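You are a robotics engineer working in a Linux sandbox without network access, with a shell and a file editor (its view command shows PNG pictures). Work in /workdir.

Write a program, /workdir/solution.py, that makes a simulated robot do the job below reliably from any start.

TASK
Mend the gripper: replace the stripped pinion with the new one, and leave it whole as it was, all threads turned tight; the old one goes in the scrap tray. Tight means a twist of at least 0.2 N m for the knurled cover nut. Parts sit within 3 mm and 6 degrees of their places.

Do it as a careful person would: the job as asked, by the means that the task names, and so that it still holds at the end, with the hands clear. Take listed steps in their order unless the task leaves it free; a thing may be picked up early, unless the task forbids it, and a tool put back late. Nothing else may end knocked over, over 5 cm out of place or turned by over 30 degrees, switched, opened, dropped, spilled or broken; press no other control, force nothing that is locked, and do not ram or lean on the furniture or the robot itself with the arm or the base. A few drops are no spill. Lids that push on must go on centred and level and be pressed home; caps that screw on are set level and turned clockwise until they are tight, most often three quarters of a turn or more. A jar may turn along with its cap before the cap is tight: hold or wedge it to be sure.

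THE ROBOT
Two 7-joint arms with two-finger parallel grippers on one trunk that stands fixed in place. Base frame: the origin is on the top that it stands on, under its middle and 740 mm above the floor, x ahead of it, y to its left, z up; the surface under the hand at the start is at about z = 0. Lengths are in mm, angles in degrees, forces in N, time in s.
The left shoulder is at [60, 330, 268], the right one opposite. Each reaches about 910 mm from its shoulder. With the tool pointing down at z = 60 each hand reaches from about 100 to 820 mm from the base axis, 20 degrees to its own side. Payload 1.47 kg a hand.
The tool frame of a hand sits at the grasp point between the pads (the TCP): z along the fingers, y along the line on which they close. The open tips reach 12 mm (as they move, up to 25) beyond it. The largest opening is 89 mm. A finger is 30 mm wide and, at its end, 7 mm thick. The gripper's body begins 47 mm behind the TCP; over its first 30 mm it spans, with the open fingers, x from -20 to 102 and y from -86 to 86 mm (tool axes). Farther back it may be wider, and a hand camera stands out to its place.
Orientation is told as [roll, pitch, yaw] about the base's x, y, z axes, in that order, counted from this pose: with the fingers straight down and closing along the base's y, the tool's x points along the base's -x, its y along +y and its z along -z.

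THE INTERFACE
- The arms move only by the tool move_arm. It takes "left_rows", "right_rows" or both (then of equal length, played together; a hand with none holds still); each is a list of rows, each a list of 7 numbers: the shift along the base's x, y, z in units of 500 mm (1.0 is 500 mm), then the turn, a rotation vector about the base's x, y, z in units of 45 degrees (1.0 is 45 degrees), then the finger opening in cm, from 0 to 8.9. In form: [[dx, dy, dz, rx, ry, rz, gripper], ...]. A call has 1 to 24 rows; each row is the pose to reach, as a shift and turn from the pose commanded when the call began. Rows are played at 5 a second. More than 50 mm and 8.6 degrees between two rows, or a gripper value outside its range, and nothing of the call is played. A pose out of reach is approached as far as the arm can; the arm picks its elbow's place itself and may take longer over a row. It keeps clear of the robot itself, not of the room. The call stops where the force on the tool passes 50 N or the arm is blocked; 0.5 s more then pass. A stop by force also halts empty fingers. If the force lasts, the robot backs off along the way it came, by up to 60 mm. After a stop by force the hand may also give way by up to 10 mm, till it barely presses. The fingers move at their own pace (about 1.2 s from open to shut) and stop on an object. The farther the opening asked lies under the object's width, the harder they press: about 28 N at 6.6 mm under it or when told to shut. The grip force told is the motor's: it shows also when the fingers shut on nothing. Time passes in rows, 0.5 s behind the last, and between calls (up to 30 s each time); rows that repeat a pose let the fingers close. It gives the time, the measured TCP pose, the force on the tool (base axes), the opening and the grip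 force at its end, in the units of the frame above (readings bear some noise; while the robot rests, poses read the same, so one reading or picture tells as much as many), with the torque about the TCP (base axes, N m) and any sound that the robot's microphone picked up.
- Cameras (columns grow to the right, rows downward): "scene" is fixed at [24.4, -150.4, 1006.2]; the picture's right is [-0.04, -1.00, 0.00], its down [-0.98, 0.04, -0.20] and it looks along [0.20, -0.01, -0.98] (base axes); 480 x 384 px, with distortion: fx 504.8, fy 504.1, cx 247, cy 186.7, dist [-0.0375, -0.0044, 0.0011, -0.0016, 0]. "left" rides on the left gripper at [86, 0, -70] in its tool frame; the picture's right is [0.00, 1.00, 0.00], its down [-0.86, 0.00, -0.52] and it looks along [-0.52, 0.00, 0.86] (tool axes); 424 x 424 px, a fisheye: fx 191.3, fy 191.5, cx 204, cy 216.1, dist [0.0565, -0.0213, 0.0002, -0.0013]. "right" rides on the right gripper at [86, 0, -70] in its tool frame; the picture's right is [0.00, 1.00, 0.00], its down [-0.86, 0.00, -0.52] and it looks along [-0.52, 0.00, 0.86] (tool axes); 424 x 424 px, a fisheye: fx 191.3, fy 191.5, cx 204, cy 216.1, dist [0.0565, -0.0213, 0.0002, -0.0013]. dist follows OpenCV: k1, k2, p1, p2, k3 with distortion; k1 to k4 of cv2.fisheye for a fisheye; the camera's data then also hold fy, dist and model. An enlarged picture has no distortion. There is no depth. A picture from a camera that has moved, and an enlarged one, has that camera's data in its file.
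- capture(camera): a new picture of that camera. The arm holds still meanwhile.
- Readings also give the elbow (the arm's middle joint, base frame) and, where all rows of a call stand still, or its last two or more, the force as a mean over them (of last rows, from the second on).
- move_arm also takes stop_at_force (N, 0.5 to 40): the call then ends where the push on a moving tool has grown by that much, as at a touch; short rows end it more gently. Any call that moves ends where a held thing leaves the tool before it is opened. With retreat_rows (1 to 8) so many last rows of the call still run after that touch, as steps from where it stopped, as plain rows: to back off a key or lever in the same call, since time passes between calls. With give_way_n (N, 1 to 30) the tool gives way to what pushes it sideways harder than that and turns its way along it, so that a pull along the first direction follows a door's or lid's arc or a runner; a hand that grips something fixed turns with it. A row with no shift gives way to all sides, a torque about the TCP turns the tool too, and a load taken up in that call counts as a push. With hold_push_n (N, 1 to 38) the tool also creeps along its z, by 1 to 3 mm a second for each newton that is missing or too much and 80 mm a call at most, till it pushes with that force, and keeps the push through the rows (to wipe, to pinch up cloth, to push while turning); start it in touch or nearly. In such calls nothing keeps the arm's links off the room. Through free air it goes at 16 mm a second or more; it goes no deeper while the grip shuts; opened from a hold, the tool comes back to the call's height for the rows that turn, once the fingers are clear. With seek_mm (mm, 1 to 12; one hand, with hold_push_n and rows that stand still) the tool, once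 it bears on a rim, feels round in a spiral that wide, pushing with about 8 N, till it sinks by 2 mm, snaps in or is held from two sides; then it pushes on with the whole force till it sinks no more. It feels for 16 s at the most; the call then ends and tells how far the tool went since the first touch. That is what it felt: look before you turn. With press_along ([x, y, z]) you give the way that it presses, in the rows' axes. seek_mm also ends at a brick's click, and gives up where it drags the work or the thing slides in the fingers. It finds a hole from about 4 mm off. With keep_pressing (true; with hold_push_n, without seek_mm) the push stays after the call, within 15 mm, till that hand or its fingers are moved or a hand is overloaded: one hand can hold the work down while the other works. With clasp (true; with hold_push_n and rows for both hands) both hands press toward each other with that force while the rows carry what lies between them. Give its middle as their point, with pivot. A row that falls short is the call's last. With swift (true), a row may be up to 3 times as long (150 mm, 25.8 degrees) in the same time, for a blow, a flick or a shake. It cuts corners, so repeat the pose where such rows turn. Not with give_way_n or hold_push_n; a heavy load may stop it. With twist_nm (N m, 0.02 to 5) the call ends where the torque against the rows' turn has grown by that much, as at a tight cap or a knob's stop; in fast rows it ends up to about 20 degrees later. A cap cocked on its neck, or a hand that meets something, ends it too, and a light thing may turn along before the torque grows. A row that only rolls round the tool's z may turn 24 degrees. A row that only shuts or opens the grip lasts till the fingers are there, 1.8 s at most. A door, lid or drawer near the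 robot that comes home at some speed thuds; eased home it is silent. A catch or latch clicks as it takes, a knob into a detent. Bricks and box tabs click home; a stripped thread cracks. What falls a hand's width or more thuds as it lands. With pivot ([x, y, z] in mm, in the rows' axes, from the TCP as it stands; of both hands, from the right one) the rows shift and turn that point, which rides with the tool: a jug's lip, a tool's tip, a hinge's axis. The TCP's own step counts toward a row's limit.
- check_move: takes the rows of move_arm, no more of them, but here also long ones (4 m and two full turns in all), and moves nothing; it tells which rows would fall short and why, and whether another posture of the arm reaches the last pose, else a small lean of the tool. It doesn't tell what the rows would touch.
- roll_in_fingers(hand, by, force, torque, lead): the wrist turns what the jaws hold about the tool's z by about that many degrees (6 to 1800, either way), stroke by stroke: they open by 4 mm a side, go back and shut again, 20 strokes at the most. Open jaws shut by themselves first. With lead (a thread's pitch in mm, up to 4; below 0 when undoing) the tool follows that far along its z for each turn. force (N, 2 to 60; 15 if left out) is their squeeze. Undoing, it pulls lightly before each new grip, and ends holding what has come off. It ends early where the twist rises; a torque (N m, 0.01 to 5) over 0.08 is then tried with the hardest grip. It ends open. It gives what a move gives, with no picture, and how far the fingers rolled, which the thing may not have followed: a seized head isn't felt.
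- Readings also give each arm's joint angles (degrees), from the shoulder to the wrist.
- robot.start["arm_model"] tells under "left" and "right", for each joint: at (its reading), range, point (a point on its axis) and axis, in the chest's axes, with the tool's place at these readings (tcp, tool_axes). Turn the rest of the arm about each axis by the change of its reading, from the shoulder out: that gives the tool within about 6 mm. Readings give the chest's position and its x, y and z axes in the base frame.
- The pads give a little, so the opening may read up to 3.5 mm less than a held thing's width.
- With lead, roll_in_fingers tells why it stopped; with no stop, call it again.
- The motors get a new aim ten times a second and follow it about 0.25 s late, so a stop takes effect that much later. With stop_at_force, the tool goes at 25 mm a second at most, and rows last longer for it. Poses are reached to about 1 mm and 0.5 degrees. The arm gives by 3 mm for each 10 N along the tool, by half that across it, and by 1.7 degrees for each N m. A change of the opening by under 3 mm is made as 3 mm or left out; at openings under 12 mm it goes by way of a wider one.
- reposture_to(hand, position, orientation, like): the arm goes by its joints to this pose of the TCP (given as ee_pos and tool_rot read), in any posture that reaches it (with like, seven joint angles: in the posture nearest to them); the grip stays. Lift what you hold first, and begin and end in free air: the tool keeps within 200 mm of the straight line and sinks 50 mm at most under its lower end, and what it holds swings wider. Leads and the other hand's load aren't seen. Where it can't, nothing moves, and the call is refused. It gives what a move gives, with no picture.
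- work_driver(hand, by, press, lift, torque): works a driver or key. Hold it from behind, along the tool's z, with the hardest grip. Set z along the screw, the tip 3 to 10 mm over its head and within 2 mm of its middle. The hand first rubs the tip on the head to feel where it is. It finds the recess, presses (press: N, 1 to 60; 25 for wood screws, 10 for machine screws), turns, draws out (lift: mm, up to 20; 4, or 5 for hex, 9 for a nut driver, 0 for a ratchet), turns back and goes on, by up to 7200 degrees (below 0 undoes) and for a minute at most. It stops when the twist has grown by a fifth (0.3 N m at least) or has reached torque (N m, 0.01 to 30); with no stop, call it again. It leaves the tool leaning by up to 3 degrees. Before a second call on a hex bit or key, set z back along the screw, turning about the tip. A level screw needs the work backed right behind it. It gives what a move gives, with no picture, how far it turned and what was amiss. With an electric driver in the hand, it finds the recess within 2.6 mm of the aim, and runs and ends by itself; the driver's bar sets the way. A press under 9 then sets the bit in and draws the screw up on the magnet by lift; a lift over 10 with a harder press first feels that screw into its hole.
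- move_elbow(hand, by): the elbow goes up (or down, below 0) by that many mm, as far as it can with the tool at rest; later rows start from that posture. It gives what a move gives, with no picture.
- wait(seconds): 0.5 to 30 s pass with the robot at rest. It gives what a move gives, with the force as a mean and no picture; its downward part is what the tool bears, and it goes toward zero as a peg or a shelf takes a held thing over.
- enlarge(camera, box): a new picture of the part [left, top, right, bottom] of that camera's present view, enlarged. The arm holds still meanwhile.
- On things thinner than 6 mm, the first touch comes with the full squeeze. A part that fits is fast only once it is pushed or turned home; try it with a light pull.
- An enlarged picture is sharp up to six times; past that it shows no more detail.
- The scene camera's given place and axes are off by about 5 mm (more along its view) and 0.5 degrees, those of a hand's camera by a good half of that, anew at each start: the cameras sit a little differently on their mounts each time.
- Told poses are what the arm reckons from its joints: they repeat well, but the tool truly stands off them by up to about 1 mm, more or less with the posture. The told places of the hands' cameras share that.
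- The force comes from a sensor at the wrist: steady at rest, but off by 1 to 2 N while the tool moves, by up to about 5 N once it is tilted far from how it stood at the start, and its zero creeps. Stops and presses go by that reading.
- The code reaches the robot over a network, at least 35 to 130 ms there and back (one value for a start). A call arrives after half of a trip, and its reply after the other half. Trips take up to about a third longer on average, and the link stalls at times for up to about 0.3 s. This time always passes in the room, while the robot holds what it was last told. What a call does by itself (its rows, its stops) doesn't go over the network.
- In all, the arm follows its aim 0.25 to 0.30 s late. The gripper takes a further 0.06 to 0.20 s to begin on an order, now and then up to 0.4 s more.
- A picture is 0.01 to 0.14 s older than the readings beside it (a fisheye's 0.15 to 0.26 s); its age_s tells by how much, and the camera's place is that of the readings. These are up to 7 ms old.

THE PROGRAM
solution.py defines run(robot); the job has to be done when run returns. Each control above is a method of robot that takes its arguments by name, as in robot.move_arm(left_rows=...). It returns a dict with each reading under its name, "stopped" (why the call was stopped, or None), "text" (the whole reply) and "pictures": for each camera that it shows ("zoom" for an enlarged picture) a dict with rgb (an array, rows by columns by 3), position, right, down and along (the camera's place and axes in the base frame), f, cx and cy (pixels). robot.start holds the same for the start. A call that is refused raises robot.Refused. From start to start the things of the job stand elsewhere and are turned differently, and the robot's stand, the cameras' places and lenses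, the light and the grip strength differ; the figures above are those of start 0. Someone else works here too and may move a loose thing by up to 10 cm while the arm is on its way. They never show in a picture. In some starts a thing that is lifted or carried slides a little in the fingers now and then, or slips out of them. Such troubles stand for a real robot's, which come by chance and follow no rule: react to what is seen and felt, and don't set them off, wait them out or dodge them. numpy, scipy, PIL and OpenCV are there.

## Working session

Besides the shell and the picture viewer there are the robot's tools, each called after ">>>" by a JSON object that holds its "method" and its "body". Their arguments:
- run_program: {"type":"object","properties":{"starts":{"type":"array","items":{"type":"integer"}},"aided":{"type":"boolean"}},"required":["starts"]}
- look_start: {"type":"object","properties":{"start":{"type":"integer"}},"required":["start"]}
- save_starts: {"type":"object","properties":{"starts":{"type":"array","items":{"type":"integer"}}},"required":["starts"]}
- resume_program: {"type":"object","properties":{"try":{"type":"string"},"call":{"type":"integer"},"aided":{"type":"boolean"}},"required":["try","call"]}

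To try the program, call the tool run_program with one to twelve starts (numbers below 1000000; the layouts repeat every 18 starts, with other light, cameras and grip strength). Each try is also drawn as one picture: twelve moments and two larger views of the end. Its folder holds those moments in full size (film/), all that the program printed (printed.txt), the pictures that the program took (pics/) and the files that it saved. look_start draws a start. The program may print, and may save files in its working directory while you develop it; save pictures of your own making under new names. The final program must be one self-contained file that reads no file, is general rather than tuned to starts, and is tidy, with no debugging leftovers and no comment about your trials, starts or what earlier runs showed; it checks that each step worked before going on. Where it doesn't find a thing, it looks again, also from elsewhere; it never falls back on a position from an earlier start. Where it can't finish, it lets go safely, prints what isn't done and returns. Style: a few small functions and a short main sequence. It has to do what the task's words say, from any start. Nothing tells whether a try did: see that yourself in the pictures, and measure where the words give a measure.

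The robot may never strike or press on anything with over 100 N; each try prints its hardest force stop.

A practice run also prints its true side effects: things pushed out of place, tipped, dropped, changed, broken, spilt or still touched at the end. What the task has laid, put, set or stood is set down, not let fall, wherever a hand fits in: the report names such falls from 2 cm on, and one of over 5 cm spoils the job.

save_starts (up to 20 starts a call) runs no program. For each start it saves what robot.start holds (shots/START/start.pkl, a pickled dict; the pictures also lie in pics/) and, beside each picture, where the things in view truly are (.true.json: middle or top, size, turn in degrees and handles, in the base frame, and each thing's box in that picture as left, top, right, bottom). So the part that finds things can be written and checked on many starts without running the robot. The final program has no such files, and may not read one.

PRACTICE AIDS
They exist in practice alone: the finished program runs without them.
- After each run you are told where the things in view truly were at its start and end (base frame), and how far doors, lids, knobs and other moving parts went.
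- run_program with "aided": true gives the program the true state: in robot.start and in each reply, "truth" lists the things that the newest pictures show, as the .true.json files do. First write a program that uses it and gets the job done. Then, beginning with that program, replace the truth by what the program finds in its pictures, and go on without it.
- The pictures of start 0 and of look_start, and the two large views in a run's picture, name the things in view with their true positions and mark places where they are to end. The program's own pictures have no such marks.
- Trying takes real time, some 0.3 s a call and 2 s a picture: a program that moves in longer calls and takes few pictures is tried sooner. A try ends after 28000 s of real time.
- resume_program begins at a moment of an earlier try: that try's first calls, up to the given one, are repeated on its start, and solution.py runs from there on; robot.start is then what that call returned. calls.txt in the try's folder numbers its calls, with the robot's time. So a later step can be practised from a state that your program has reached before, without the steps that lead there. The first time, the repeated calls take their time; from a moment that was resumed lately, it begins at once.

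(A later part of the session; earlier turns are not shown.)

```bash
cd /workdir/dev; cat src/a_head.py; cat t29.py; cat t21.py
```

```text
"""Mend the rack gripper: nuts off, cover off, change the pinion, cover on, nuts tight.

Lengths are in mm, angles in degrees, forces in N and twists in N m. The gripper that is being
mended is called the gearbox here, to tell it from the robot's own hands. A part's place is the
middle of its top face; its yaw is that of a hand that grips it, the fingers closing along its y.
"""
from contextlib import suppress
from dataclasses import dataclass, replace
from functools import cached_property
from itertools import chain, combinations, islice, product

import cv2
import numpy as np
from scipy.ndimage import gaussian_filter1d, maximum_filter1d
from scipy.optimize import differential_evolution, least_squares
from scipy.spatial.transform import Rotation

UP = np.array([0.0, 0.0, 1.0])
FLAT = np.array([1.0, 1.0, 0.0])


class Trouble(Exception):
    """A step did not work out."""


class NoWay(Trouble):
    """The hand cannot get there."""


class Slipped(Trouble):
    """The part is no longer in the fingers."""


# ---------------------------------------------------------------- geometry

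def wrap(angle, period=360.0):
    return (angle + period / 2) % period - period / 2


def heading(vector):
    return np.degrees(np.arctan2(vector[1], vector[0]))


def turned(yaw):
    return Rotation.from_euler('z', yaw, degrees=True)


def pitched(lean):
    return Rotation.from_euler('y', lean, degrees=True)


def span(a, b):
    """Distance between two places, seen from above."""
    return np.linalg.norm((np.asarray(a, float) - b)[..., :2], axis=-1)


def at_height(place, z):
    return place * FLAT + z * UP


def grid(centre, half, cell):
    """A level square of points round the centre."""
    line = np.arange(-round(half / cell), round(half / cell) + 1) * cell
    x, y = np.meshgrid(line, line, indexing='ij')
    return centre + np.stack([x, y, 0 * x], axis=-1)


@dataclass
class Pose:
    place: np.ndarray
    turn: Rotation

    @property
    def yaw(self):
        return heading(self.turn.apply([1, 0, 0]))

    @property
    def tilt(self):
        return np.degrees(np.arccos(np.clip(self.turn.apply(UP)[2], -1, 1)))

    def inverse(self):
        return Pose(-self.turn.inv().apply(self.place), self.turn.inv())

    def __call__(self, points):
        return np.asarray(points, float) @ self.turn.as_matrix().T + self.place

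    def __mul__(self, other):
        return Pose(self(other.place), self.turn * other.turn)


def level(place, yaw=0.0):
    return Pose(np.array(place, float), turned(yaw))


def any_yaw(place, step=15, first=0):
    return [level(place, first + yaw) for yaw in np.arange(0, 360, step)]


def leaning(lean):
    return Pose(np.zeros(3), pitched(lean))


@dataclass(eq=False)
class Box:
    """A box or, if it is square, the cylinder in it."""
    pose: Pose
    half: tuple

    @property
    def round(self):
        return self.half[0] == self.half[1]

    def distance(self, points):
        local = abs(self.pose.inverse()(points))
        if self.round:
            local[..., 0], local[..., 1] = span(local, 0), 0
        return np.linalg.norm(np.maximum(local - self.half, 0), axis=-1)

    def rise_over(self, points, margin):
        """How far points have to rise to be clear above the box."""
        up = self.pose.turn.inv().apply(UP) + 1e-9
        middle, half = -self.pose.inverse()(points) / up, np.add(self.half, margin) / abs(up)
        enter, leave = (middle - half).max(axis=-1), (middle + half).min(axis=-1)
        return np.where(enter < leave, leave, 0)

    def points(self):
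        """A lattice that fills the box, finer in a small one."""
        cell = 7 if max(self.half) < 30 else max(16, min(self.half) / 1.8)
        lines = [np.linspace(-h, h, 2 + int(2 * h / cell)) for h in self.half]
        return self.pose(np.stack(np.meshgrid(*lines), axis=-1).reshape(-1, 3))

    def corners(self):
        rim = ring(1, count=16)[:, 0] if self.round else np.array(list(product((-1, 1), (-1, 1), [0])))
        return self.pose(np.concatenate([rim - UP, rim + UP]) * self.half)


def boxes_at(pose, solids):
    return [Box(pose * level(middle), half) for middle, half in solids]


# ---------------------------------------------------------------- the parts

def ring(radius, z=0.0, y=0.0, count=32):
    """Edge points of a circle. Like every outline: rows of a point and the direction across the edge."""
    out = turned(np.arange(count) * 360 / count).apply([1, 0, 0])
    return np.stack([out * radius + [0, y, z], out], axis=1)


def edge(start, end, count):
    points = np.linspace(start, end, 2 * count + 1)[1::2]
    across = np.cross(np.subtract(end, start), UP) / span(end, start)
    return np.stack([points, np.tile(across, (count, 1))], axis=1)


def repeated(outline, count):
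    return np.concatenate([outline @ turned(k * 360 / count).as_matrix().T for k in range(count)])


@dataclass(eq=False)
class Kind:
    name: str
    tint: tuple          # lowest and highest log(red / green) and log(green / blue), the table's being zero
    outline: np.ndarray
    shaded: np.ndarray   # its outline in the shade of the fingers
    solids: list         # middles and half sizes of the boxes that hold it, from its foot up
    grip: float          # height of the TCP over its top
    period: float        # it looks the same after this turn
    entry: float         # how far it slides onto its shaft or studs

    @property
    def bulk(self):
        """Its widest solid."""
        return max(self.solids, key=lambda solid: solid[1])

    @property
    def half(self):
        return self.bulk[1]

    @property
    def height(self):
        return self.solids[0][1][2] - self.solids[0][0][2]

    @cached_property
    def pieces(self):
        """The corners of each of its solids."""
        return [box.corners() for box in boxes_at(level(np.zeros(3)), self.solids)]

    def lowest(self, pose):
        return min(pose(corners)[:, 2].min() for corners in self.pieces)


@dataclass(eq=False)
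class Part:
    kind: Kind
    seat: Pose           # where it rests on the gearbox
    pose: Pose           # where it was last seen; None if it has not been
    makeshift: tuple = None   # the solid by which it is gripped after a fall, in place of its top one

    @property
    def handle(self):
        return self.makeshift or self.kind.solids[-1]

    @property
    def width(self):
        return 2 * self.handle[1][0]


STUD_OFFSET = 47         # the two studs, from the gearbox's middle along its y
COVER_TOP = 101          # top of the cover's boss and of the tight nuts; the gearbox's pose is counted here
PINION_TOP = 96
JAW_OFFSET = 55.5        # the tops of the two jaws, from the gearbox's middle along its x
JAW_TOP = 140
JAW_SLANT = 1.5          # where it is gripped, a jaw's middle lies this much farther out
JAW_PLAY = 1.8           # a jaw that has slid farther than this is pushed back
RACK_HEIGHT = 10
THREAD_TURNS = 6
THREAD_PITCH = 1.0
TIGHT = 0.22             # the twist that a nut has to withstand
TOO_TIGHT = 0.4
GEARBOX_SOLIDS = [((0, 0, -97), (63, 53, 4)), ((0, 0, -70), (43, 33, 23)),               # base plate and motor
                  ((0, 0, -33.5), (93, 33, 13.5)), ((0, 0, -30.5), (12, 58, 10.5)),      # housing and lugs
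                  *(((x, 0, 9.5), (11, 15, 29.5)) for x in (-61, 61)),                   # jaws
                  *(((0, y, -13), (4, 4, 7)) for y in (-STUD_OFFSET, 0, STUD_OFFSET))]   # studs and shaft

NUT_EDGES = np.concatenate([ring(3.3, count=24), ring(12.75, count=48)])
COVER_EDGES = np.concatenate([
    ring(8.6), ring(12.3),
    repeated(np.concatenate([ring(3.6, -15, STUD_OFFSET, 12), edge((24, -58, -15), (24, 58, -15), 16),
                             edge((-24, 58, -15), (24, 58, -15), 8)]), 2)])
TEETH = repeated(np.concatenate([edge((15.5, 1.55, -16), (18, 0.6, -16), 2),
                                 edge((15.5, -1.55, -16), (18, -0.6, -16), 2),
                                 edge((13.4, 2.2, -16), (13.2, 3.1, -16), 1)]), 16)
JAW_EDGES = np.concatenate([
    repeated(np.concatenate([edge((-9, 3.5, 0), (9, 3.5, 0), 12), edge((10, -3, 0), (10, 3, 0), 6)]), 2),
    edge((-8, -6.4, -2), (8, -6.4, -2), 8)])

NUT = Kind('nut', ((0.03, 0.35), (0.42, 2.0)), NUT_EDGES, np.concatenate([ring(3.3, count=24), ring(12.6, count=48)]),
           [((0, 0, -12.5), (8, 8, 2.5)), ((0, 0, -5), (13, 13, 5))], 14.5, 1, 3)
FLIPPED_NUT = replace(NUT, outline=np.concatenate([ring(3.3, count=24), ring(8), ring(12.75, -5, count=48)]))
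COVER = Kind('cover', ((-2.0, -1.5), (-0.3, -0.2)), COVER_EDGES, COVER_EDGES,
             [((0, 0, -17.5), (24, 58, 2.5)), ((0, 0, -7.5), (13, 13, 7.5))], 12, 180, 15)
NEW_PINION = Kind('new pinion', ((-0.02, 0.022), (0.07, 0.12)),
                  np.concatenate([ring(4.2, -0.2), ring(8.05, -0.8), TEETH]),
                  np.concatenate([ring(4.65), ring(7.25), TEETH]),
                  [((0, 0, -21), (18, 18, 5)), ((0, 0, -8), (8, 8, 8))], 11.5, 22.5, 19)
OLD_PINION = replace(NEW_PINION, name='stripped pinion', tint=((0.08, 0.2), (0.35, 0.6)))
JAW = Kind('jaw', (), JAW_EDGES, JAW_EDGES, [((0, 0, -5), (10, 3.5, 5))], -3, 180, 0)
CLOSED = replace(COVER, name='closed gearbox', outline=np.concatenate([
    COVER_EDGES[abs(COVER_EDGES[:, 0, 1]) < 32], repeated(NUT_EDGES + [[0, STUD_OFFSET, 0], [0, 0, 0]], 2)]))
GOOD_FIT = 0.42

TRAY_TINT = ((0.35, -0.15), (2.0, 0.25))
TRAY_HALF = (50, 65, 14)
TRAY_WALLS = [*(((x, 0, 0), (2, 65, 14)) for x in (-48, 48)), *(((0, y, 0), (50, 2, 14)) for y in (-63, 63))]
TRAY_FLOOR = 4
PAPER_TINT = ((-0.02, 0.04), (0.1, 0.16))
LEAFLET_HALF = (30, 210, 149)    # with the prop behind its sheet
LEAFLET_LEAN = 27
LEAFLET_DEPTH = 90               # how far its prop reaches back from its middle


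from t21 import *
import glob
run = '/workdir/runs/048_start200/pics/'
rough = None
for n in ('000_left', '000_right', '000_scene', '012_left'):
    p = S.spot_gearbox(load(run + n), np.array([300., 0, 0]))
    print(n, p and (p.place, p.yaw)); rough = p or rough
over = load(run + '012_left')
view = S.TopView(over, np.array([305., -80, 101]))
print([(p.place) for p in view.patches(S.NUT.tint, S.NUT.half, 0.5, 1.6)], view.table)
for h in view.hulls(S.NUT.tint): print(cv2.minAreaRect(h))
pics = [load(n[:-4]) for n in sorted(glob.glob(run + '*zoom.png'))]
for r in (rough, S.level([305, -80, 101], 90)):
    print(r.place, r.yaw, [(p.place.round(1).tolist(), round(p.yaw, 1), round(s, 2)) for p, s in (S.measure(pic, S.CLOSED, r, reach=10, depth=6, swing=2) for pic in pics)])
from fake import *
import cv2, json
np.set_printoptions(precision=2, suppress=True, linewidth=200)
def load(path):
    d = json.load(open(path + '.json')); d = {k: np.array(v) if isinstance(v, list) else v for k, v in d.items()}
    d['rgb'] = cv2.imread(path + '.png')[:, :, ::-1].copy(); return d
def calibrated(run, rough):
    import glob
    names = sorted(glob.glob(f'/workdir/runs/{run}/pics/*_zoom.png'))[:4]
    pics = [load(n[:-4]) for n in names]
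    mount, gb = S.calibrate(pics, rough)
    return [S.remounted(p, mount) for p in pics], gb, mount
if __name__ == '__main__':
    pics, gb, mount = calibrated('040_start160', S.level([255, -30, 101], 90))
    print(gb.place, gb.yaw, mount)
    tiles = []
    for pic in pics:
        row = []
        for s in (1, -1):
            c = S.project(pic, gb([s * 60, 0, 15])); h = 65
            x0, y0 = int(c[0] - h), int(c[1] - h)
            M = np.float32([[3, 0, -3 * x0], [0, 3, -3 * y0]])
            im = cv2.warpAffine(pic['rgb'][:, :, ::-1].copy(), M, (390, 390), flags=cv2.INTER_CUBIC)
            cv2.putText(im, f'{x0},{y0}', (3, 14), 0, 0.5, (0, 255, 0), 1)
            row.append(im)
        tiles.append(np.vstack(row))
    cv2.imwrite('/workdir/dev/m160c.png', np.hstack(tiles))
```

```bash
cd /workdir/dev; cat src/b_see.py
```

```text
# ---------------------------------------------------------------- pictures

def camera_axes(pic):
    return np.column_stack([pic['right'], pic['down'], pic['along']])


def remounted(pic, mount):
    """The picture with its camera shifted and turned by the six numbers of mount, in its own axes."""
    axes = camera_axes(pic)
    right, down, along = (axes @ Rotation.from_rotvec(mount[3:], degrees=True).as_matrix()).T
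    return dict(pic, position=pic['position'] + axes @ mount[:3], right=right, down=down, along=along)


def project(pic, points):
    """Column and row at which the picture shows points of the base frame."""
    x, y, z = np.moveaxis((points - pic['position']) @ camera_axes(pic), -1, 0)
    k = pic.get('dist')
    if pic.get('model') == 'fisheye':
        radius = np.hypot(x, y) + 1e-9
        angle = np.arctan2(radius, z)
        scale = angle * np.polyval([*k[::-1], 1], angle ** 2) / radius
        x, y = x * scale, y * scale
    else:
        x, y = x / np.maximum(z, 1), y / np.maximum(z, 1)
        if k is not None:
            r2 = np.minimum(x * x + y * y, 1)
            scale = np.polyval([k[4], k[1], k[0], 1], r2)
            x, y = (x * scale + 2 * k[2] * x * y + k[3] * (r2 + 2 * x * x),
                    y * scale + 2 * k[3] * x * y + k[2] * (r2 + 2 * y * y))
    return np.stack([pic['cx'] + pic['f'] * x, pic['cy'] + pic.get('fy', pic['f']) * y], axis=-1)


def sample(image, pixels):
    """The image's values at a two-dimensional array of pixels; NaN outside it."""
    return cv2.remap(image, pixels.astype(np.float32), None, cv2.INTER_LINEAR, borderValue=(np.nan,) * 4)


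def log_colour(pic, blur):
    return np.log(cv2.GaussianBlur(pic['rgb'].astype(np.float32), (0, 0), blur) + 10)


def pixels_per_mm(pic, place):
    return pic['f'] / np.linalg.norm(place - pic['position'])


def commonest(tints):
    warmth = np.nan_to_num(tints.sum(axis=1), nan=9)
    counts, edges = np.histogram(warmth, 160, (-0.4, 0.4))
    near = abs(warmth - edges[gaussian_filter1d(counts, 2).argmax()]) < 0.02
    return np.median(tints[near], axis=0) if near.any() else np.zeros(2)


class TopView:
    """A picture laid on a level plane, its colours counted from the table's as this view or another shows it."""

    def __init__(self, pic, centre, half=500, cell=2.0, table=None):
        self.points, self.cell, self.eye = grid(centre, half, cell), cell, pic['position']
        colour = sample(log_colour(pic, 0.7), project(pic, self.points))
        sight = self.points - self.eye
        colour[sight @ pic['along'] < 0.45 * np.linalg.norm(sight, axis=-1)] = np.nan
        tint = colour[..., :2] - colour[..., 1:]
        self.table = commonest(tint.reshape(-1, 2)) if table is None else table
        self.tint = tint - self.table

    def cells(self, points):
        """Column and row at which the view shows points off its plane."""
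        sight, corner = points - self.eye, self.points[0, 0]
        return (self.eye + sight * (corner - self.eye)[2] / sight[..., 2:] - corner)[..., 1::-1] / self.cell

    def silhouette(self, pieces):
        """The mask of convex pieces, each given by its corners."""
        canvas = np.zeros(self.points.shape[:2], np.uint8)
        for corners in pieces:
            cv2.fillConvexPoly(canvas, cv2.convexHull((16 * self.cells(corners)).astype(np.int32)), 1, shift=4)
        return canvas

    def in_sight(self, boxes, down_to):
        """The cells that the picture shows, with none of the boxes on the line of sight down to that height."""
        sight = self.points[::3, ::3] - self.eye
        ends = self.eye + sight * (down_to - self.eye[2]) / sight[..., 2:]
        cells = in_sight(self.eye, ends.reshape(-1, 3), boxes).reshape(sight.shape[:2])
        return cv2.resize(cells.astype(np.uint8), self.points.shape[:2]) & np.isfinite(self.tint[..., 0])

    def mask(self, tint):
        return ((self.tint > tint[0]) & (self.tint < tint[1])).all(axis=-1)

    def hulls(self, tint, thinnest=8):
        """The convex outlines of the patches of that tint, the largest first."""
        size = round(thinnest / self.cell) | 1
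        brush = cv2.getStructuringElement(cv2.MORPH_ELLIPSE, (size, size))
        mask = cv2.morphologyEx(self.mask(tint).astype(np.uint8), cv2.MORPH_OPEN, brush)
        contours = cv2.findContours(mask, cv2.RETR_EXTERNAL, cv2.CHAIN_APPROX_SIMPLE)[0]
        hulls = [cv2.convexHull(contour)[:, 0] for contour in sorted(contours, key=cv2.contourArea, reverse=True)]
        return [self.points[hull[:, 1], hull[:, 0], :2].astype(np.float32) for hull in hulls]

    def patches(self, tint, half, least, most):
        """Poses, with y along the long side, of the patches of that tint whose size is within these factors."""
        found = []
        for hull in self.hulls(tint):
            middle, sides, angle = cv2.minAreaRect(hull)
            factors = np.sort(sides) / 2 / half[:2]
            if least < factors.min() and factors.max() < most:
                found.append(level([*middle, self.points[0, 0, 2]], angle + 90 * (sides[0] > sides[1])))
        return found


def spot_gearbox(pic, centre):
    """Rough pose of the closed gearbox: two nuts at their distance with the cover between them."""
    view = TopView(pic, at_height(centre, COVER_TOP))
    covered = view.points[view.mask(COVER.tint)]
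    nuts = [pose.place for pose in view.patches(NUT.tint, NUT.half, 0.5, 1.6)]
    for a, b in combinations(nuts, 2):
        middle = (a + b) / 2
        if abs(span(a, b) - 2 * STUD_OFFSET) < 10 and (span(covered, middle) < 25).sum() * view.cell ** 2 > 700:
            return level(middle, heading(b - a) + 90)
    return None


def spot_tray(pic, centre):
    view = TopView(pic, at_height(centre, 2 * TRAY_HALF[2] - 4))
    for pose in view.patches(TRAY_TINT, TRAY_HALF, 0.85, 1.25):
        return Box(level(at_height(pose.place, TRAY_HALF[2]), pose.yaw), TRAY_HALF)
    return None


def spot_leaflet(pic, centre):
    """The standing leaflet, from the straight edge of its sheet that rests on the table and faces the camera."""
    feet = []
    for hull in TopView(pic, at_height(centre, 0), half=600).hulls(PAPER_TINT)[:1]:
        for gaze in any_yaw(at_height(pic['position'], 0), 1):
            back, along, _ = gaze.inverse()(np.pad(hull, ((0, 0), (0, 1)))).T
            ends = along[back < back.min() + 12]
            if back.min() > 50 and abs(np.ptp(ends) - 2 * LEAFLET_HALF[1]) < 50:
                middle = [back.min() + 3, (ends.min() + ends.max()) / 2, 0]
                feet.append((back.min() + np.ptp(ends), gaze * level(middle)))
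    if not feet:
        return None
    foot = max(feet, key=lambda foot: foot[0])[1]
    return Box(foot * leaning(LEAFLET_LEAN) * level([LEAFLET_HALF[0], 0, LEAFLET_HALF[2]]), LEAFLET_HALF)


def image_normals(pic, outline, pose):
    """Unit vectors across the outline's edges as they lie in the picture."""
    points, across = outline[:, 0], outline[:, 1]
    along = project(pic, pose(points + 0.1 * np.cross(across, UP))) - project(pic, pose(points))
    return along[:, ::-1] * [1, -1] / np.linalg.norm(along, axis=1, keepdims=True)


def best_match(pic, outline, poses, shifts, blur):
    """Of all poses and shifts, the one at which the outline lies best on edges, and how well (up to 1)."""
    pixels = max(0.8, blur * pixels_per_mm(pic, poses[0].place))
    down, right = np.gradient(log_colour(pic, pixels) * pixels, axis=(0, 1))
    best = (-1.0, poses[0])
    for pose in poses:
        at = project(pic, pose(outline[:, 0]) + shifts[:, None])
        gx, gy = sample(right, at), sample(down, at)
        nx, ny = image_normals(pic, outline, pose).T[..., None]
        across, along = np.linalg.norm(gx * nx + gy * ny, axis=-1), np.linalg.norm(gy * nx - gx * ny, axis=-1)
        scores = np.nan_to_num((across - along) / (across + along + 0.03)).mean(axis=1)
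        if scores.max() > best[0]:
            best = (scores.max(), Pose(pose.place + shifts[scores.argmax()], pose.turn))
    return best[1], best[0]


def edge_pixels(pic, outline, pose, band):
    """For each point of the outline, the pixel of the sharpest edge within the band and its weight."""
    offsets = np.linspace(-band - 0.3, band + 0.3, 41)
    at = project(pic, pose(outline[:, None, 0] + outline[:, None, 1] * offsets[:, None]))
    profiles = gaussian_filter1d(sample(log_colour(pic, 1.0), at), 1.5, axis=1, order=1)
    contrast = np.nan_to_num(np.linalg.norm(profiles, axis=-1)) / (offsets[1] - offsets[0])
    peak = (contrast * (abs(offsets) <= band)).argmax(axis=1)
    rows = np.arange(len(outline))
    strength = contrast[rows, peak]
    crest = (strength >= contrast[rows, peak - 1]) & (strength >= contrast[rows, peak + 1])
    return at[rows, peak], crest * strength / (strength + 0.1)


def misses(pic, outline, pose, edges):
    """How far, in mm, each point of the outline lies from its edge in the picture."""
    pixels, weights = edges
    error = (project(pic, pose(outline[:, 0])) - pixels) * image_normals(pic, outline, pose)
    return error.sum(axis=1) * weights / pixels_per_mm(pic, pose.place)


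def fit_outline(pic, outline, pose, doubt):
    """The pose near the given one that fits the edges; doubt is how far its x, y, z and yaw may be off."""
    def moved(change):
        return Pose(pose.place + change[:3], turned(change[3]) * pose.turn)

    def residuals(change, edges):
        return np.append(np.arcsinh(misses(pic, outline, moved(change), edges) / 0.08), change / doubt)

    change = np.zeros(4)
    for band in (1.2, 0.7, 0.45):
        change = least_squares(residuals, change, args=(edge_pixels(pic, outline, moved(change), band),)).x
    return moved(change)


def in_sight(eye, points, boxes):
    """Which of the points no box hides from a camera at that place."""
    probes = points + (eye - points) * np.linspace(0, 0.9, 60)[:, None, None]
    return np.all([box.distance(probes).min(axis=0) > 0 for box in boxes], axis=0) & np.ones(len(points), bool)


def measure(pic, kind, guess, reach, depth=0.0, swing=0.0, hiders=()):
    """A part's pose and how well it fits, sought within reach (level), depth (in height) and swing (in yaw)."""
    core = Box(guess * level(kind.solids[-1][0]), 0.9 * np.array(kind.solids[-1][1]))
    outline = kind.outline[in_sight(pic['position'], guess(kind.outline[:, 0]), [core, *hiders])]
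    sight = guess.place - pic['position']
    step = max(0.6, reach / 12)
    heights = np.linspace(-depth, depth, 1 + 2 * int(np.ceil(depth / 2)))
    shifts = (grid(np.zeros(3), reach, step).reshape(-1, 1, 3) + heights[:, None] * sight / sight[2]).reshape(-1, 3)
    yaws = np.linspace(-swing, swing, 1 + 2 * int(np.ceil(swing * kind.half[1] / 50)))
    pose, _ = best_match(pic, outline, [guess * level(np.zeros(3), yaw) for yaw in yaws], shifts, step / 2)
    pose = fit_outline(pic, outline, pose, np.array([3, 3, 3 if depth else 0.001, 3 if swing else 0.001]))
    pose, score = best_match(pic, outline, [pose], np.zeros((1, 3)), 0.25)
    dev_fit(pic, kind, guess, pose, score, outline, dict(reach=reach, depth=depth, swing=swing, hiders=hiders))  #DEV
    return pose, score


def densest(views, masks, size, places):
    """Of the places, the one at which the views' masks show most of a thing of that size; None if they show little."""
    places = np.resize(places, (len(places) // 100 + 1, 100, 3))
    blurred = [cv2.GaussianBlur(mask.astype(np.float32), (0, 0), size / 4 / views[0].cell) for mask in masks]
    votes = np.nan_to_num([sample(mask, view.cells(places)).ravel() for view, mask in zip(views, blurred)])
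    best = np.sqrt(votes).sum(axis=0).argmax()
    dev_log('DENSEST', places.reshape(-1, 3)[best], votes[:, best])  #DEV
    return places.reshape(-1, 3)[best] if np.sort(votes[:, best])[-2] > 0.25 else None


def lying_pose(views, masks, hiders, kind, centre, floor):
    """The pose, any way up and near the centre, in which a part best covers the views' masks; None if none does."""
    def pose(numbers):
        turn = Rotation.from_euler('ZYZ', numbers[3:], degrees=True)
        free = Pose(centre + numbers[:3] - turn.apply(kind.bulk[0]), turn)
        return level(max(floor - kind.lowest(free), 0) * UP) * free

    def overlaps(pose):
        """For each view, how many cells of the part lie on the mask and how many are in sight beside it."""
        corners = [pose(piece) for piece in kind.pieces]
        shapes = [view.silhouette(corners) for view in views]
        return np.array([[cv2.countNonZero(a & b) for a, b in zip(shapes, cells)] for cells in (masks, blanks)])

    def misfit(numbers):
        guess = pose(numbers)
        hits, misses = overlaps(guess)
        oddness = min(kind.lowest(guess) - floor, 5) + min(guess.tilt, 100) / 40
        return (0.45 * misses - 0.55 * hits).mean() * views[0].cell ** 2 + 0.1 * kind.half[1] * oddness

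    walls = [(view.tint[..., 0] > TRAY_TINT[0][0]) & (floor < TRAY_FLOOR) for view in views]    # may hide the part
    blanks = [(view.in_sight(hiders, centre[2]) & ~wall & (mask == 0)).astype(np.uint8)
              for view, wall, mask in zip(views, walls, masks)]
    shifts = [(-0.9 * kind.half[1], 0.9 * kind.half[1])] * 3
    fits = [differential_evolution(misfit, [*shifts, (-200, 200), tilts, (-100, 100)],
                                   maxiter=80, popsize=10, tol=0.002, polish=False, seed=1)
            for tilts in ((-10, 45), (45, 135), (135, 190))]
    best = pose(min(fits, key=lambda fit: fit.fun).x)
    hits, misses = overlaps(best)
    dev_lying(views, masks, kind, best, hits / (hits + misses + 1), centre, floor, hiders, [fit.fun for fit in fits])  #DEV
    return best if (hits > 1.5 * misses + 500).sum() > 1 else None


def calibrate(pics, rough):
    """The hand camera's true mounting and the gearbox's pose, from views of it at several yaws."""
    fits = [measure(pic, CLOSED, rough, reach=10, depth=6, swing=2) for pic in pics]
    views = [(pic, edge_pixels(pic, CLOSED.outline, pose, 0.5))
             for pic, (pose, score) in zip(pics, fits) if score > GOOD_FIT]
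    if len(views) < 3:
        raise Trouble('the gearbox does not show clearly from close by')

    def gearbox(numbers):
        return level(rough.place + [*numbers[6:8], 0], rough.yaw + numbers[8])

    def residuals(numbers, scale):
        errors = [misses(remounted(pic, numbers[:6]), CLOSED.outline, gearbox(numbers), edges) for pic, edges in views]
        return np.append(np.arcsinh(np.concatenate(errors) / scale), numbers[:6] / [2, 2, 2, 0.2, 0.2, 0.2])

    numbers = np.zeros(9)
    for scale in (2.0, 0.25):
        numbers = least_squares(residuals, numbers, args=(scale,)).x
    return numbers[:6], gearbox(numbers)
```

```bash
cd /workdir/dev; cat src/c_hand.py
```

```text
# ---------------------------------------------------------------- the robot

MAST_SOLIDS = [((0, 0, 0), (52, 52, 75)), ((25, 0, 95), (53, 27, 22)), ((-20, 0, 0), (45, 45, 1000))]
ARM_BASE_HALF = (64, 64, 345)
CAMERA_PLACE = (-86, 0, 70)
WRIST = 155              # the wrist turns this far to either side
REACH = (175, 690)       # from the shoulder, with the fingers down
SHOULDER_HEIGHT = 268
WRIST_PLACE = (76, 247)  # the wrist's middle, off the tool's axis and along it
ARM_LENGTH = 640         # from the shoulder to there, with the elbow not quite straight
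ARM_LINKS = (298, 349)   # upper arm and forearm
LEAST_BEND = 20          # between forearm and tool; a straighter wrist may flip over
STRETCH = 380            # nearer than this to the shoulder, the elbow swings out backward
LOW = 40                 # parts are carried this high over the table
CRUISE = 200             # the hand passes over the gearbox at this height
HIGH = 330               # and over everything at this one
LEANS = range(-60, 61, 10)   # the hand can lean this far, its camera down or up
IN_REACH, NO_POSTURE = 'every row is in reach', 'no clear posture'    # verdicts of check_move
TRIES = 5
FIRST_TURN = 35          # after this turn a nut has taken its thread


class Hand:
    """One arm. A stop is its x, y, z, its yaw, counted as the wrist winds, and its lean about the closing line."""

    def __init__(self, robot, side):
        self.robot, self.side, self.sign = robot, side, 1 if side == 'left' else -1
        self.shoulder = FLAT * np.add(robot.start['arm_model'][side]['point'][0], robot.start['chest position'])
        self.mount = np.zeros(6)     # correction of its camera's place
        self.slack = 13              # room left beside a part that it reaches for
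        self.load = None             # the part in the fingers
        self.hold = None             # that part's pose in the hand
        self.read(robot.start)
        self.opening = min(self.width, 89)
        self.first_pose = self.pose

    def read(self, reply):
        angles = reply[self.side + '_tool_rot']
        self.pose = Pose(np.array(reply[self.side + '_ee_pos']), Rotation.from_euler('xyz', angles, degrees=True))
        self.joints = reply[self.side + '_joint angles']
        self.stop = self.stop_at(self.pose, self.sign * self.joints[6])
        self.width = reply[self.side + '_width']
        self.twist = reply[self.side + '_wrist_torque'][2]
        if self.load and self.width < self.load.width / 2:
            part, self.load = self.load, None
            below = level(at_height(self.pose.place, part.kind.height), (self.pose * self.hold).yaw)
            part.pose = part.seat if span(self.pose.place, part.seat.place) < 15 else below
            dev_log('SLIPPED', part.kind.name, self.stop)  #DEV
            print(f'The {part.kind.name} slipped out of the fingers.')
            raise Slipped(f'the {part.kind.name} is no longer held')
        return reply

    def easy_yaw(self, place):
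        """The yaw at which the wrist is in the middle of its range."""
        return heading(place[:3] - self.shoulder) + 180

    def winding(self, stop):
        return stop[3] - self.easy_yaw(stop)

    def stop_at(self, pose, winding=0.0):
        near = self.easy_yaw(pose.place) + winding
        lean = -np.degrees(np.arcsin(pose.turn.apply([1, 0, 0])[2]))
        return np.array([*pose.place, near + wrap(pose.yaw - near), lean * (abs(lean) > 4.5)])

    def stop_for(self, pose):
        """The stop, wound like the present one, at which the held part has that pose."""
        return self.stop_at(pose * self.hold.inverse(), self.winding(self.stop))

    def reaches(self, places, margin=0):
        distance = span(places, self.shoulder)
        return (distance > REACH[0] + margin) & (distance < REACH[1] - margin)

    def is_at_ease(self, path):
        """Whether the arm is long enough for the stops and its wrist stays bent at them."""
        shoulders = np.array([pose_at(stop).inverse()(at_height(self.shoulder, SHOULDER_HEIGHT)) for stop in path])
        aside, above = span(shoulders, 0) - WRIST_PLACE[0], shoulders[:, 2] - WRIST_PLACE[1]
        length, (upper, fore) = np.hypot(aside, above), ARM_LINKS
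        fold = np.arccos(np.clip((fore ** 2 + length ** 2 - upper ** 2) / (2 * fore * length), -1, 1))
        return (length < ARM_LENGTH).all() and (np.degrees(np.arctan2(aside, above) - fold) > LEAST_BEND).all()

    def solids(self):
        """Fingers, their links, the camera, its counterpart, the gripper's body and the wrist."""
        pad = (self.width if self.load else self.opening) / 2
        return [((0, pad + 6.5, 0), (15, 6.5, 25)), ((0, -pad - 6.5, 0), (15, 6.5, 25)),
                ((0, 0, 51), (20, pad + 42, 26)), ((-62, 0, 80), (45, 30, 33)), ((45, 0, 132), (20, 25, 26)),
                ((0, 0, 140), (40, 66, 63)), ((0, 0, 255), (110, 110, 50))]

    def body_points(self, with_load=True):
        boxes = boxes_at(level(np.zeros(3)), self.solids())
        if self.load and with_load:
            boxes += boxes_at(self.hold, self.load.kind.solids)
        return np.concatenate([box.points() for box in boxes])

    def rows(self, path):
        """The rows for a path. One with little turn also takes any stray tilt out of the hand."""
        changes = np.asarray(path) - self.stop
        start = self.pose if abs(changes[:, 3]).max() < 20 else pose_at(self.stop)
        rows = []
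        for stop, change in zip(path, changes):
            turn = (pose_at(stop).turn * start.turn.inv()).as_rotvec(degrees=True) + 1e-9
            turn += 360 * round((change[3] - turn[2]) / 360) * np.sign(turn[2]) * turn / np.linalg.norm(turn)
            rows.append([*change[:3] / 500, *turn / 45, self.opening / 10])
        return {self.side + '_rows': np.array(rows).tolist()}

    def check(self, path):
        try:
            return self.robot.check_move(**self.rows(path))['text']
        except self.robot.Refused as refusal:
            return str(refusal)

    def can_follow(self, path):
        return IN_REACH in self.check(path)

    def play(self, path, **guards):
        """Plays one call; true if one of the guards ended it."""
        reply = self.read(self.robot.move_arm(**self.rows(path), **guards))
        if reply['stopped']:
            self.rest()
        if reply['stopped'] and not guards:
            raise Trouble(f"the {self.side} arm was held up: {reply['stopped']}")
        if 'out of reach' in reply['text']:
            raise NoWay(f'the {self.side} arm does not reach that far')
        return bool(reply['stopped'])

    def follow(self, *stops, step=45.0, **guards):
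        path = spaced([self.stop, *stops], step, 7.5)
        return any(self.play(path[k:k + 24], **guards) for k in range(0, len(path), 24))

    def pursue(self, stops):
        """Follows a long way as far as the arm proves able to; true if that is to its end."""
        while stops:
            path = spaced([self.stop, *stops], 28 if self.load else 45, 7.5)
            if not self.can_follow(path[:24]):
                return False
            self.play(path[:24])
            self.straighten()
            stops = path[24:]
        return True

    def rise(self, height, **options):
        return self.follow(raised(self.stop, height), **options)

    def back_away(self, stop):
        """Draws the empty hand back from that stop along its axis, as far as the arm reaches."""
        with suppress(NoWay):
            self.follow(backed(stop, 50), step=25)

    def is_held_back(self):
        """Pulls upward lightly; true if what the hand grips does not come along."""
        start = self.stop[2]
        return self.rise(9, step=1.2, stop_at_force=8) or self.stop[2] < start + 4

    def roll(self, angle, pace=23.5, **guards):
        """Turns on the spot, counter-clockwise from above, by pace degrees a row."""
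        return self.play(spaced([self.stop, rolled(self.stop, angle)], 1, pace), **guards)

    def roll_room(self, direction, posts):
        """How far the hand can turn on the spot in that direction, its camera staying well off the posts."""
        angles = np.arange(0, np.clip(WRIST - direction * self.winding(self.stop), 1, 2 * WRIST))
        cameras = self.stop[:3] + turned(self.stop[3] + direction * angles).apply(CAMERA_PLACE)
        gaps = np.min([post.distance(cameras) for post in posts], axis=0)
        for angle in np.arange(min(angles[gaps < min(gaps[0], 42)], default=angles[-1]), 1, -15):
            if self.can_follow(spaced([self.stop, rolled(self.stop, direction * (angle + 4))], 1, 23.5)):
                return angle
        return 0.0

    def reposture(self, stop, like):
        self.read(self.robot.reposture_to(hand=self.side, position=stop[:3].tolist(), orientation=[0, 0, wrap(stop[3])],
                                          like=[float(angle) for angle in like]))

    def straighten(self):
        """In free air, turns a shoulder that has drifted back in line with the hand, which keeps its place."""
        if abs(self.joints[2]) > 15 and self.stop[2] > CRUISE - 5 and not self.stop[4]:
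            aside = heading(self.stop[:3] - self.shoulder)
            with suppress(self.robot.Refused):
                self.reposture(self.stop, [-self.sign * aside, self.joints[1], 0, self.joints[3], 0, self.joints[5],
                                           self.sign * self.winding(self.stop)])

    def stand(self, count=1, **options):
        rows = [[0, 0, 0, 0, 0, 0, self.opening / 10]] * count
        self.read(self.robot.move_arm(**{self.side + '_rows': rows}, **options))

    def seek(self):
        """Presses the held part on lightly and feels round until it sinks."""
        self.stand(2, hold_push_n=5, seek_mm=4)
        self.rest()

    def fingers(self, opening):
        if abs(opening - self.opening) > 1:
            self.opening = opening
            self.stand()

    def open_for(self, part):
        self.fingers(part.width + 2 * self.slack)

    def shut_on(self, part):
        """Shuts the fingers as hard as they go; true if they stop at the part's width, or on a fallen part at all."""
        self.fingers(0)
        return abs(self.width - part.width) < 4 or bool(part.makeshift and self.width > part.width / 2)

    def release(self):
        part, self.load = self.load, None
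        self.open_for(part)
        pose = self.pose * self.hold
        part.pose, part.makeshift = level(pose(part.kind.bulk[0]) - part.kind.bulk[0], pose.yaw), None
        return part

    def rest(self):
        self.read(self.robot.wait(seconds=0.5))

    def look(self, place=None, radius=0):
        """A picture of the whole view or, enlarged, of the surroundings of a place."""
        self.rest()
        if place is None:
            return remounted(self.robot.capture(camera=self.side)['pictures'][self.side], self.mount)
        lens, place = self.robot.start['pictures'][self.side], (self.first_pose * self.pose.inverse())(place)
        half = np.clip(radius * pixels_per_mm(lens, place), 36, 115)
        middle = np.clip(project(lens, place), half, len(lens['rgb']) - 1 - half)
        box = [int(value) for value in (*middle - half, *middle + half)]
        return remounted(self.robot.enlarge(camera=self.side, box=box)['pictures']['zoom'], self.mount)


def pose_at(stop):
    return Pose(stop[:3], turned(stop[3]) * pitched(stop[4]))


def raised(stop, height):
    return stop + [0, 0, height, 0, 0]


def backed(stop, distance):
    return moved_to(stop, pose_at(stop)(distance * UP))


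def rolled(stop, angle):
    return stop + [0, 0, 0, angle, 0]


def moved_to(stop, place):
    return np.append(place, stop[3:])


def with_height(stop, z):
    return raised(stop, z - stop[2])


def spaced(stops, step, turn):
    """The path through the stops, the first left out, in steps no longer than step and turn."""
    path = []
    for a, b in zip(stops, stops[1:]):
        count = max(np.linalg.norm(b[:3] - a[:3]) / step, np.linalg.norm((b - a)[3:] * [1, 1.5]) / turn)
        path.extend(np.linspace(a, b, 1 + int(np.ceil(count - 1e-6)))[1:])
    return path or [stops[-1]]


class Bench:
    """What is known of the things on the table."""

    def __init__(self, robot):
        self.robot = robot
        self.hands = [Hand(robot, 'left'), Hand(robot, 'right')]
        self.worker, self.helper = self.hands
        self.posts = boxes_at(level(np.zeros(3)), MAST_SOLIDS + [(hand.shoulder, ARM_BASE_HALF) for hand in self.hands])
        self.gearbox = self.tray = self.leaflet = None
        self.parts = []
        self.tried_grips = []

    def list_parts(self):
        tight = [self.gearbox * level([0, y, 0]) for y in (STUD_OFFSET, -STUD_OFFSET)]
        shaft = self.gearbox * level((PINION_TOP - COVER_TOP) * UP)
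        self.nuts = [Part(NUT, pose * level(THREAD_TURNS * THREAD_PITCH * UP), pose) for pose in tight]
        self.cover = Part(COVER, self.gearbox, self.gearbox)
        self.old, self.new = Part(OLD_PINION, shaft, shaft), Part(NEW_PINION, shaft, None)
        self.parts = [*self.nuts, self.cover, self.old, self.new]
        sides = [self.gearbox * level((JAW_TOP - COVER_TOP) * UP, yaw) for yaw in (90, -90)]
        self.jaws = [Part(JAW, side * level([0, JAW_OFFSET, 0]), None) for side in sides]

    def backdrop(self):
        """All that lies behind the leaflet, where a wall may be."""
        depth = self.gearbox.inverse()(self.leaflet.pose.place)[1]
        return Box(self.gearbox * level([0, depth + np.sign(depth) * (LEAFLET_DEPTH + 500), 0]), (2000, 500, 2000))

    def obstacles(self, *but):
        boxes = boxes_at(self.tray.pose, TRAY_WALLS) if self.tray and self.tray not in but else []
        if self.leaflet:
            boxes += [self.leaflet, self.backdrop()]
        if self.gearbox:
            boxes += boxes_at(self.gearbox, GEARBOX_SOLIDS)
        for part in self.parts:
            if part.pose and part not in but and all(hand.load is not part for hand in self.hands):
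                boxes += boxes_at(part.pose, part.kind.solids)
        return boxes

    def in_tray(self, place, margin=0):
        return bool(self.tray) and (abs(self.tray.pose.inverse()(place)[:2]) < np.array(TRAY_HALF[:2]) - margin).all()

    def straddles_tray(self, hand, stop):
        """Whether a wall of the tray would be between the fingers."""
        tips = pose_at(stop)([[0, side * (hand.opening / 2 + 6), -25] for side in (-1, 1)])
        return tips[0, 2] < 2 * TRAY_HALF[2] + 10 and self.in_tray(tips[0], 2) != self.in_tray(tips[1], 2)

    def floor(self, place):
        return TRAY_FLOOR * self.in_tray(place)

    def standing(self, kind, place, yaw):
        """The pose of a part that stands on the table or in the tray."""
        return level(at_height(place, self.floor(place) + kind.height), yaw)

    def gaps(self, hand, path, but=None, with_load=True):
        """For each obstacle and each post of the robot, how near the hand and its load come to it on that path."""
        body = hand.body_points(with_load)
        points = np.array([pose_at(stop)(body) for stop in path])
        gripper = points[:, body[:, 2] < 204]
        return np.array([box.distance(points).min() for box in self.obstacles(but)] +
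                        [box.distance(gripper).min() for box in self.posts])

    def room(self, places):
        """How far places on the table are from everything."""
        boxes = [*self.obstacles(), *self.posts, self.tray]
        return np.min([box.distance(at_height(places, 10)) for box in boxes], axis=0)

    def hiders(self, part):
        loads = [boxes_at(hand.pose * hand.hold, hand.load.kind.solids) for hand in self.hands if hand.load]
        return [*self.obstacles(part, self.tray), *self.posts, *chain(*loads)]

    def sightings(self, pic, part, least=0.4):
        """Where on the table the picture shows something like the part, or that share of it, the likeliest first."""
        kind = part.kind
        view = TopView(pic, at_height(self.gearbox.place, kind.height + kind.bulk[0][2]))
        hiders = self.hiders(part)
        found = [self.standing(kind, pose.place, pose.yaw) for pose in view.patches(kind.tint, kind.half, least, 1.8)
                 if in_sight(pic['position'], pose.place[None], hiders)[0]
                 and any(hand.reaches(pose.place) for hand in self.hands)]
        return sorted(found, key=lambda pose: span(pose.place, (part.pose or self.gearbox).place))

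    def notice(self, pic):
        """Follows the tray and the loose parts if the picture shows that they have been moved."""
        self.tray = spot_tray(pic, self.gearbox.place) or self.tray
        for part in self.parts:
            if part.pose is None or (part.pose.place[2] < 50 and all(hand.load is not part for hand in self.hands)):
                for pose in self.sightings(pic, part, 0.85 if part.pose else 0.4)[:1]:
                    if part.pose is None or 20 < span(pose.place, part.pose.place) < 130:
                        dev_log('NOTICED', part.kind.name, part.pose and part.pose.place, pose.place)  #DEV
                        part.pose = pose


def route_to(hand, goal, height, turning, via=()):
    """The way to over a stop, round the shoulder and no lower than height.

    Turning tells for each place the shares of the turn that is done, of the first lean and of the last one.
    """
    done, first_lean, last_lean = turning
    corners = np.array([hand.stop[:3], *via, goal[:3]]) - hand.shoulder
    knots = np.cumsum([0, *span(corners[1:], corners[:-1]) + 1])
    way = np.linspace(0, knots[-1], len(done))
    bearings = np.interp(way, knots, [wrap(heading(corner)) for corner in corners])
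    places = hand.shoulder + turned(bearings).apply([1, 0, 0]) * np.interp(way, knots, span(corners, 0))[:, None]
    windings = np.interp(done, [0, 1], [hand.winding(hand.stop), hand.winding(goal)])
    places[:, 2] = np.linspace(hand.stop[2], goal[2], len(done)).clip(height)
    return np.column_stack([places, bearings + 180 + windings, first_lean * hand.stop[4] + last_lean * goal[4]])


def lowered(bench, hand, ways):
    """The ways as low as they are clear, so that a part that slips has not far to fall."""
    ground, body = grid(at_height(hand.pose.place, 0), 700, 6), hand.body_points()
    hurdles = [box for box in bench.obstacles() if box.half[2] < HIGH]
    skyline = np.max([box.rise_over(ground, 13) for box in hurdles], axis=0).clip(LOW).astype(np.float32)
    for way in ways:
        way = way * [1, 1, 0, 1, 1]
        points = np.array([pose_at(stop)(body) for stop in way])
        rises = np.nan_to_num(sample(skyline, (points - ground[0, 0])[..., 1::-1] / 6), nan=LOW) - points[..., 2]
        yield np.array([raised(stop, rise) for stop, rise in zip(way, maximum_filter1d(rises.max(axis=1), 3))])


def routes(bench, hand, goal):
    """Ways to over a stop, the hand turning all along, early, late or upright; with a load, the low ones first."""
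    def low():
        vias = [[pose([125, 0, 0])] for pose in any_yaw(bench.gearbox.place, 30, bench.gearbox.yaw)]
        ways = [route_to(hand, goal, 0, turning, via) for via, turning in product([[], *vias], turnings)]
        ways = lowered(bench, hand, ways)
        ways = [way for way in ways if way[:, 2].max() < HIGH and hand.reaches(way[1:-1, :3], -30).all()]
        yield from sorted(ways, key=lambda way: way[1:, 2] ** 2 @ (span(way[1:], way[:-1]) + 1))

    def high(*heights):
        heights = sorted({max(height, min(hand.stop[2], goal[2])) for height in heights})
        return (route_to(hand, goal, height, turning) for height in heights for turning in turnings)

    share = np.linspace(0, 1, 22)
    early, middle, late = np.clip([4 * share, 2 * share - 0.5, 4 * share - 3], 0, 1)
    turnings = [(done, 1 - done, done) for done in (share, early, late)]
    if hand.stop[4] or goal[4]:
        turnings.append((middle, 1 - early, late))
    if not bench.leaflet:
        return high(HIGH)
    return chain(low(), high(CRUISE, HIGH)) if hand.load else chain(high(min(goal[2], CRUISE), CRUISE, HIGH), low())


def travel(bench, hand, goals, hover=0.0, but=None):
    """Brings the hand to hover over the first of the goals that it can get down to, and returns that goal."""
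    def is_free(goal):
        path = spaced([raised(backed(goal, hover), 60), backed(goal, hover), goal], 15, 1)
        return hand.is_at_ease([backed(goal, hover), goal]) and bench.gaps(hand, path, but).min() > 0.5

    def is_clear(route):
        at_ends = np.minimum(bench.gaps(hand, route[:1]), bench.gaps(hand, route[-1:], with_load=False) + 1)
        least = np.clip(at_ends - 2, 0.5, 8)
        return hand.is_at_ease(route[1:]) and (bench.gaps(hand, spaced(route, 30, 15)) > least).all()

    hand.straighten()
    for goal in islice(filter(is_free, goals), 20):
        near = backed(goal, hover)
        for route in islice(filter(is_clear, routes(bench, hand, near)), 3):
            verdict = hand.check([*route, near, goal])
            if NO_POSTURE in verdict:
                break
            if IN_REACH in verdict and hand.pursue(list(route)) and hand.pursue([near]):
                return goal
    raise NoWay(f'the {hand.side} hand finds no way there')


def ranked(bench, hand, poses, but=None):
    """The stops for these poses of the hand: those with much room and little turning first."""
    def merit(stop):
        room = np.minimum(bench.gaps(hand, [stop, raised(stop, 30)], but), 20).sum()
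        turning = 0.01 * abs(stop[3] - hand.stop[3]) + 0.015 * abs(hand.winding(stop))
        return room - 0.5 * span(stop[:3], middle) - turning

    middle = np.mean([pose.place for pose in poses], axis=0)
    stops = [hand.stop_at(pose) for pose in poses]
    stops = [stop for stop in stops if abs(hand.winding(stop)) < WRIST and not bench.straddles_tray(hand, stop)]
    return sorted(stops, key=merit, reverse=True)


def withdraw(bench, hand):
    """Takes the hand up and away from the gearbox, to its own side."""
    bearing = heading(bench.gearbox.place - hand.shoulder)
    places = hand.shoulder + turned(bearing + hand.sign * np.arange(70, 0, -15)).apply([STRETCH, 0, HIGH + 70])
    travel(bench, hand, chain.from_iterable(ranked(bench, hand, any_yaw(place, 45)) for place in places))


def park(bench, hand):
    """Puts an arm out to its side, with its shoulder turned away from the work."""
    y = hand.sign * max(430.0, hand.sign * bench.gearbox.place[1] + 300)
    hand.reposture(np.array([340, y, 500, -90 * hand.sign]), like=[70, -42, -62, 97, -38, 115, 100])
```

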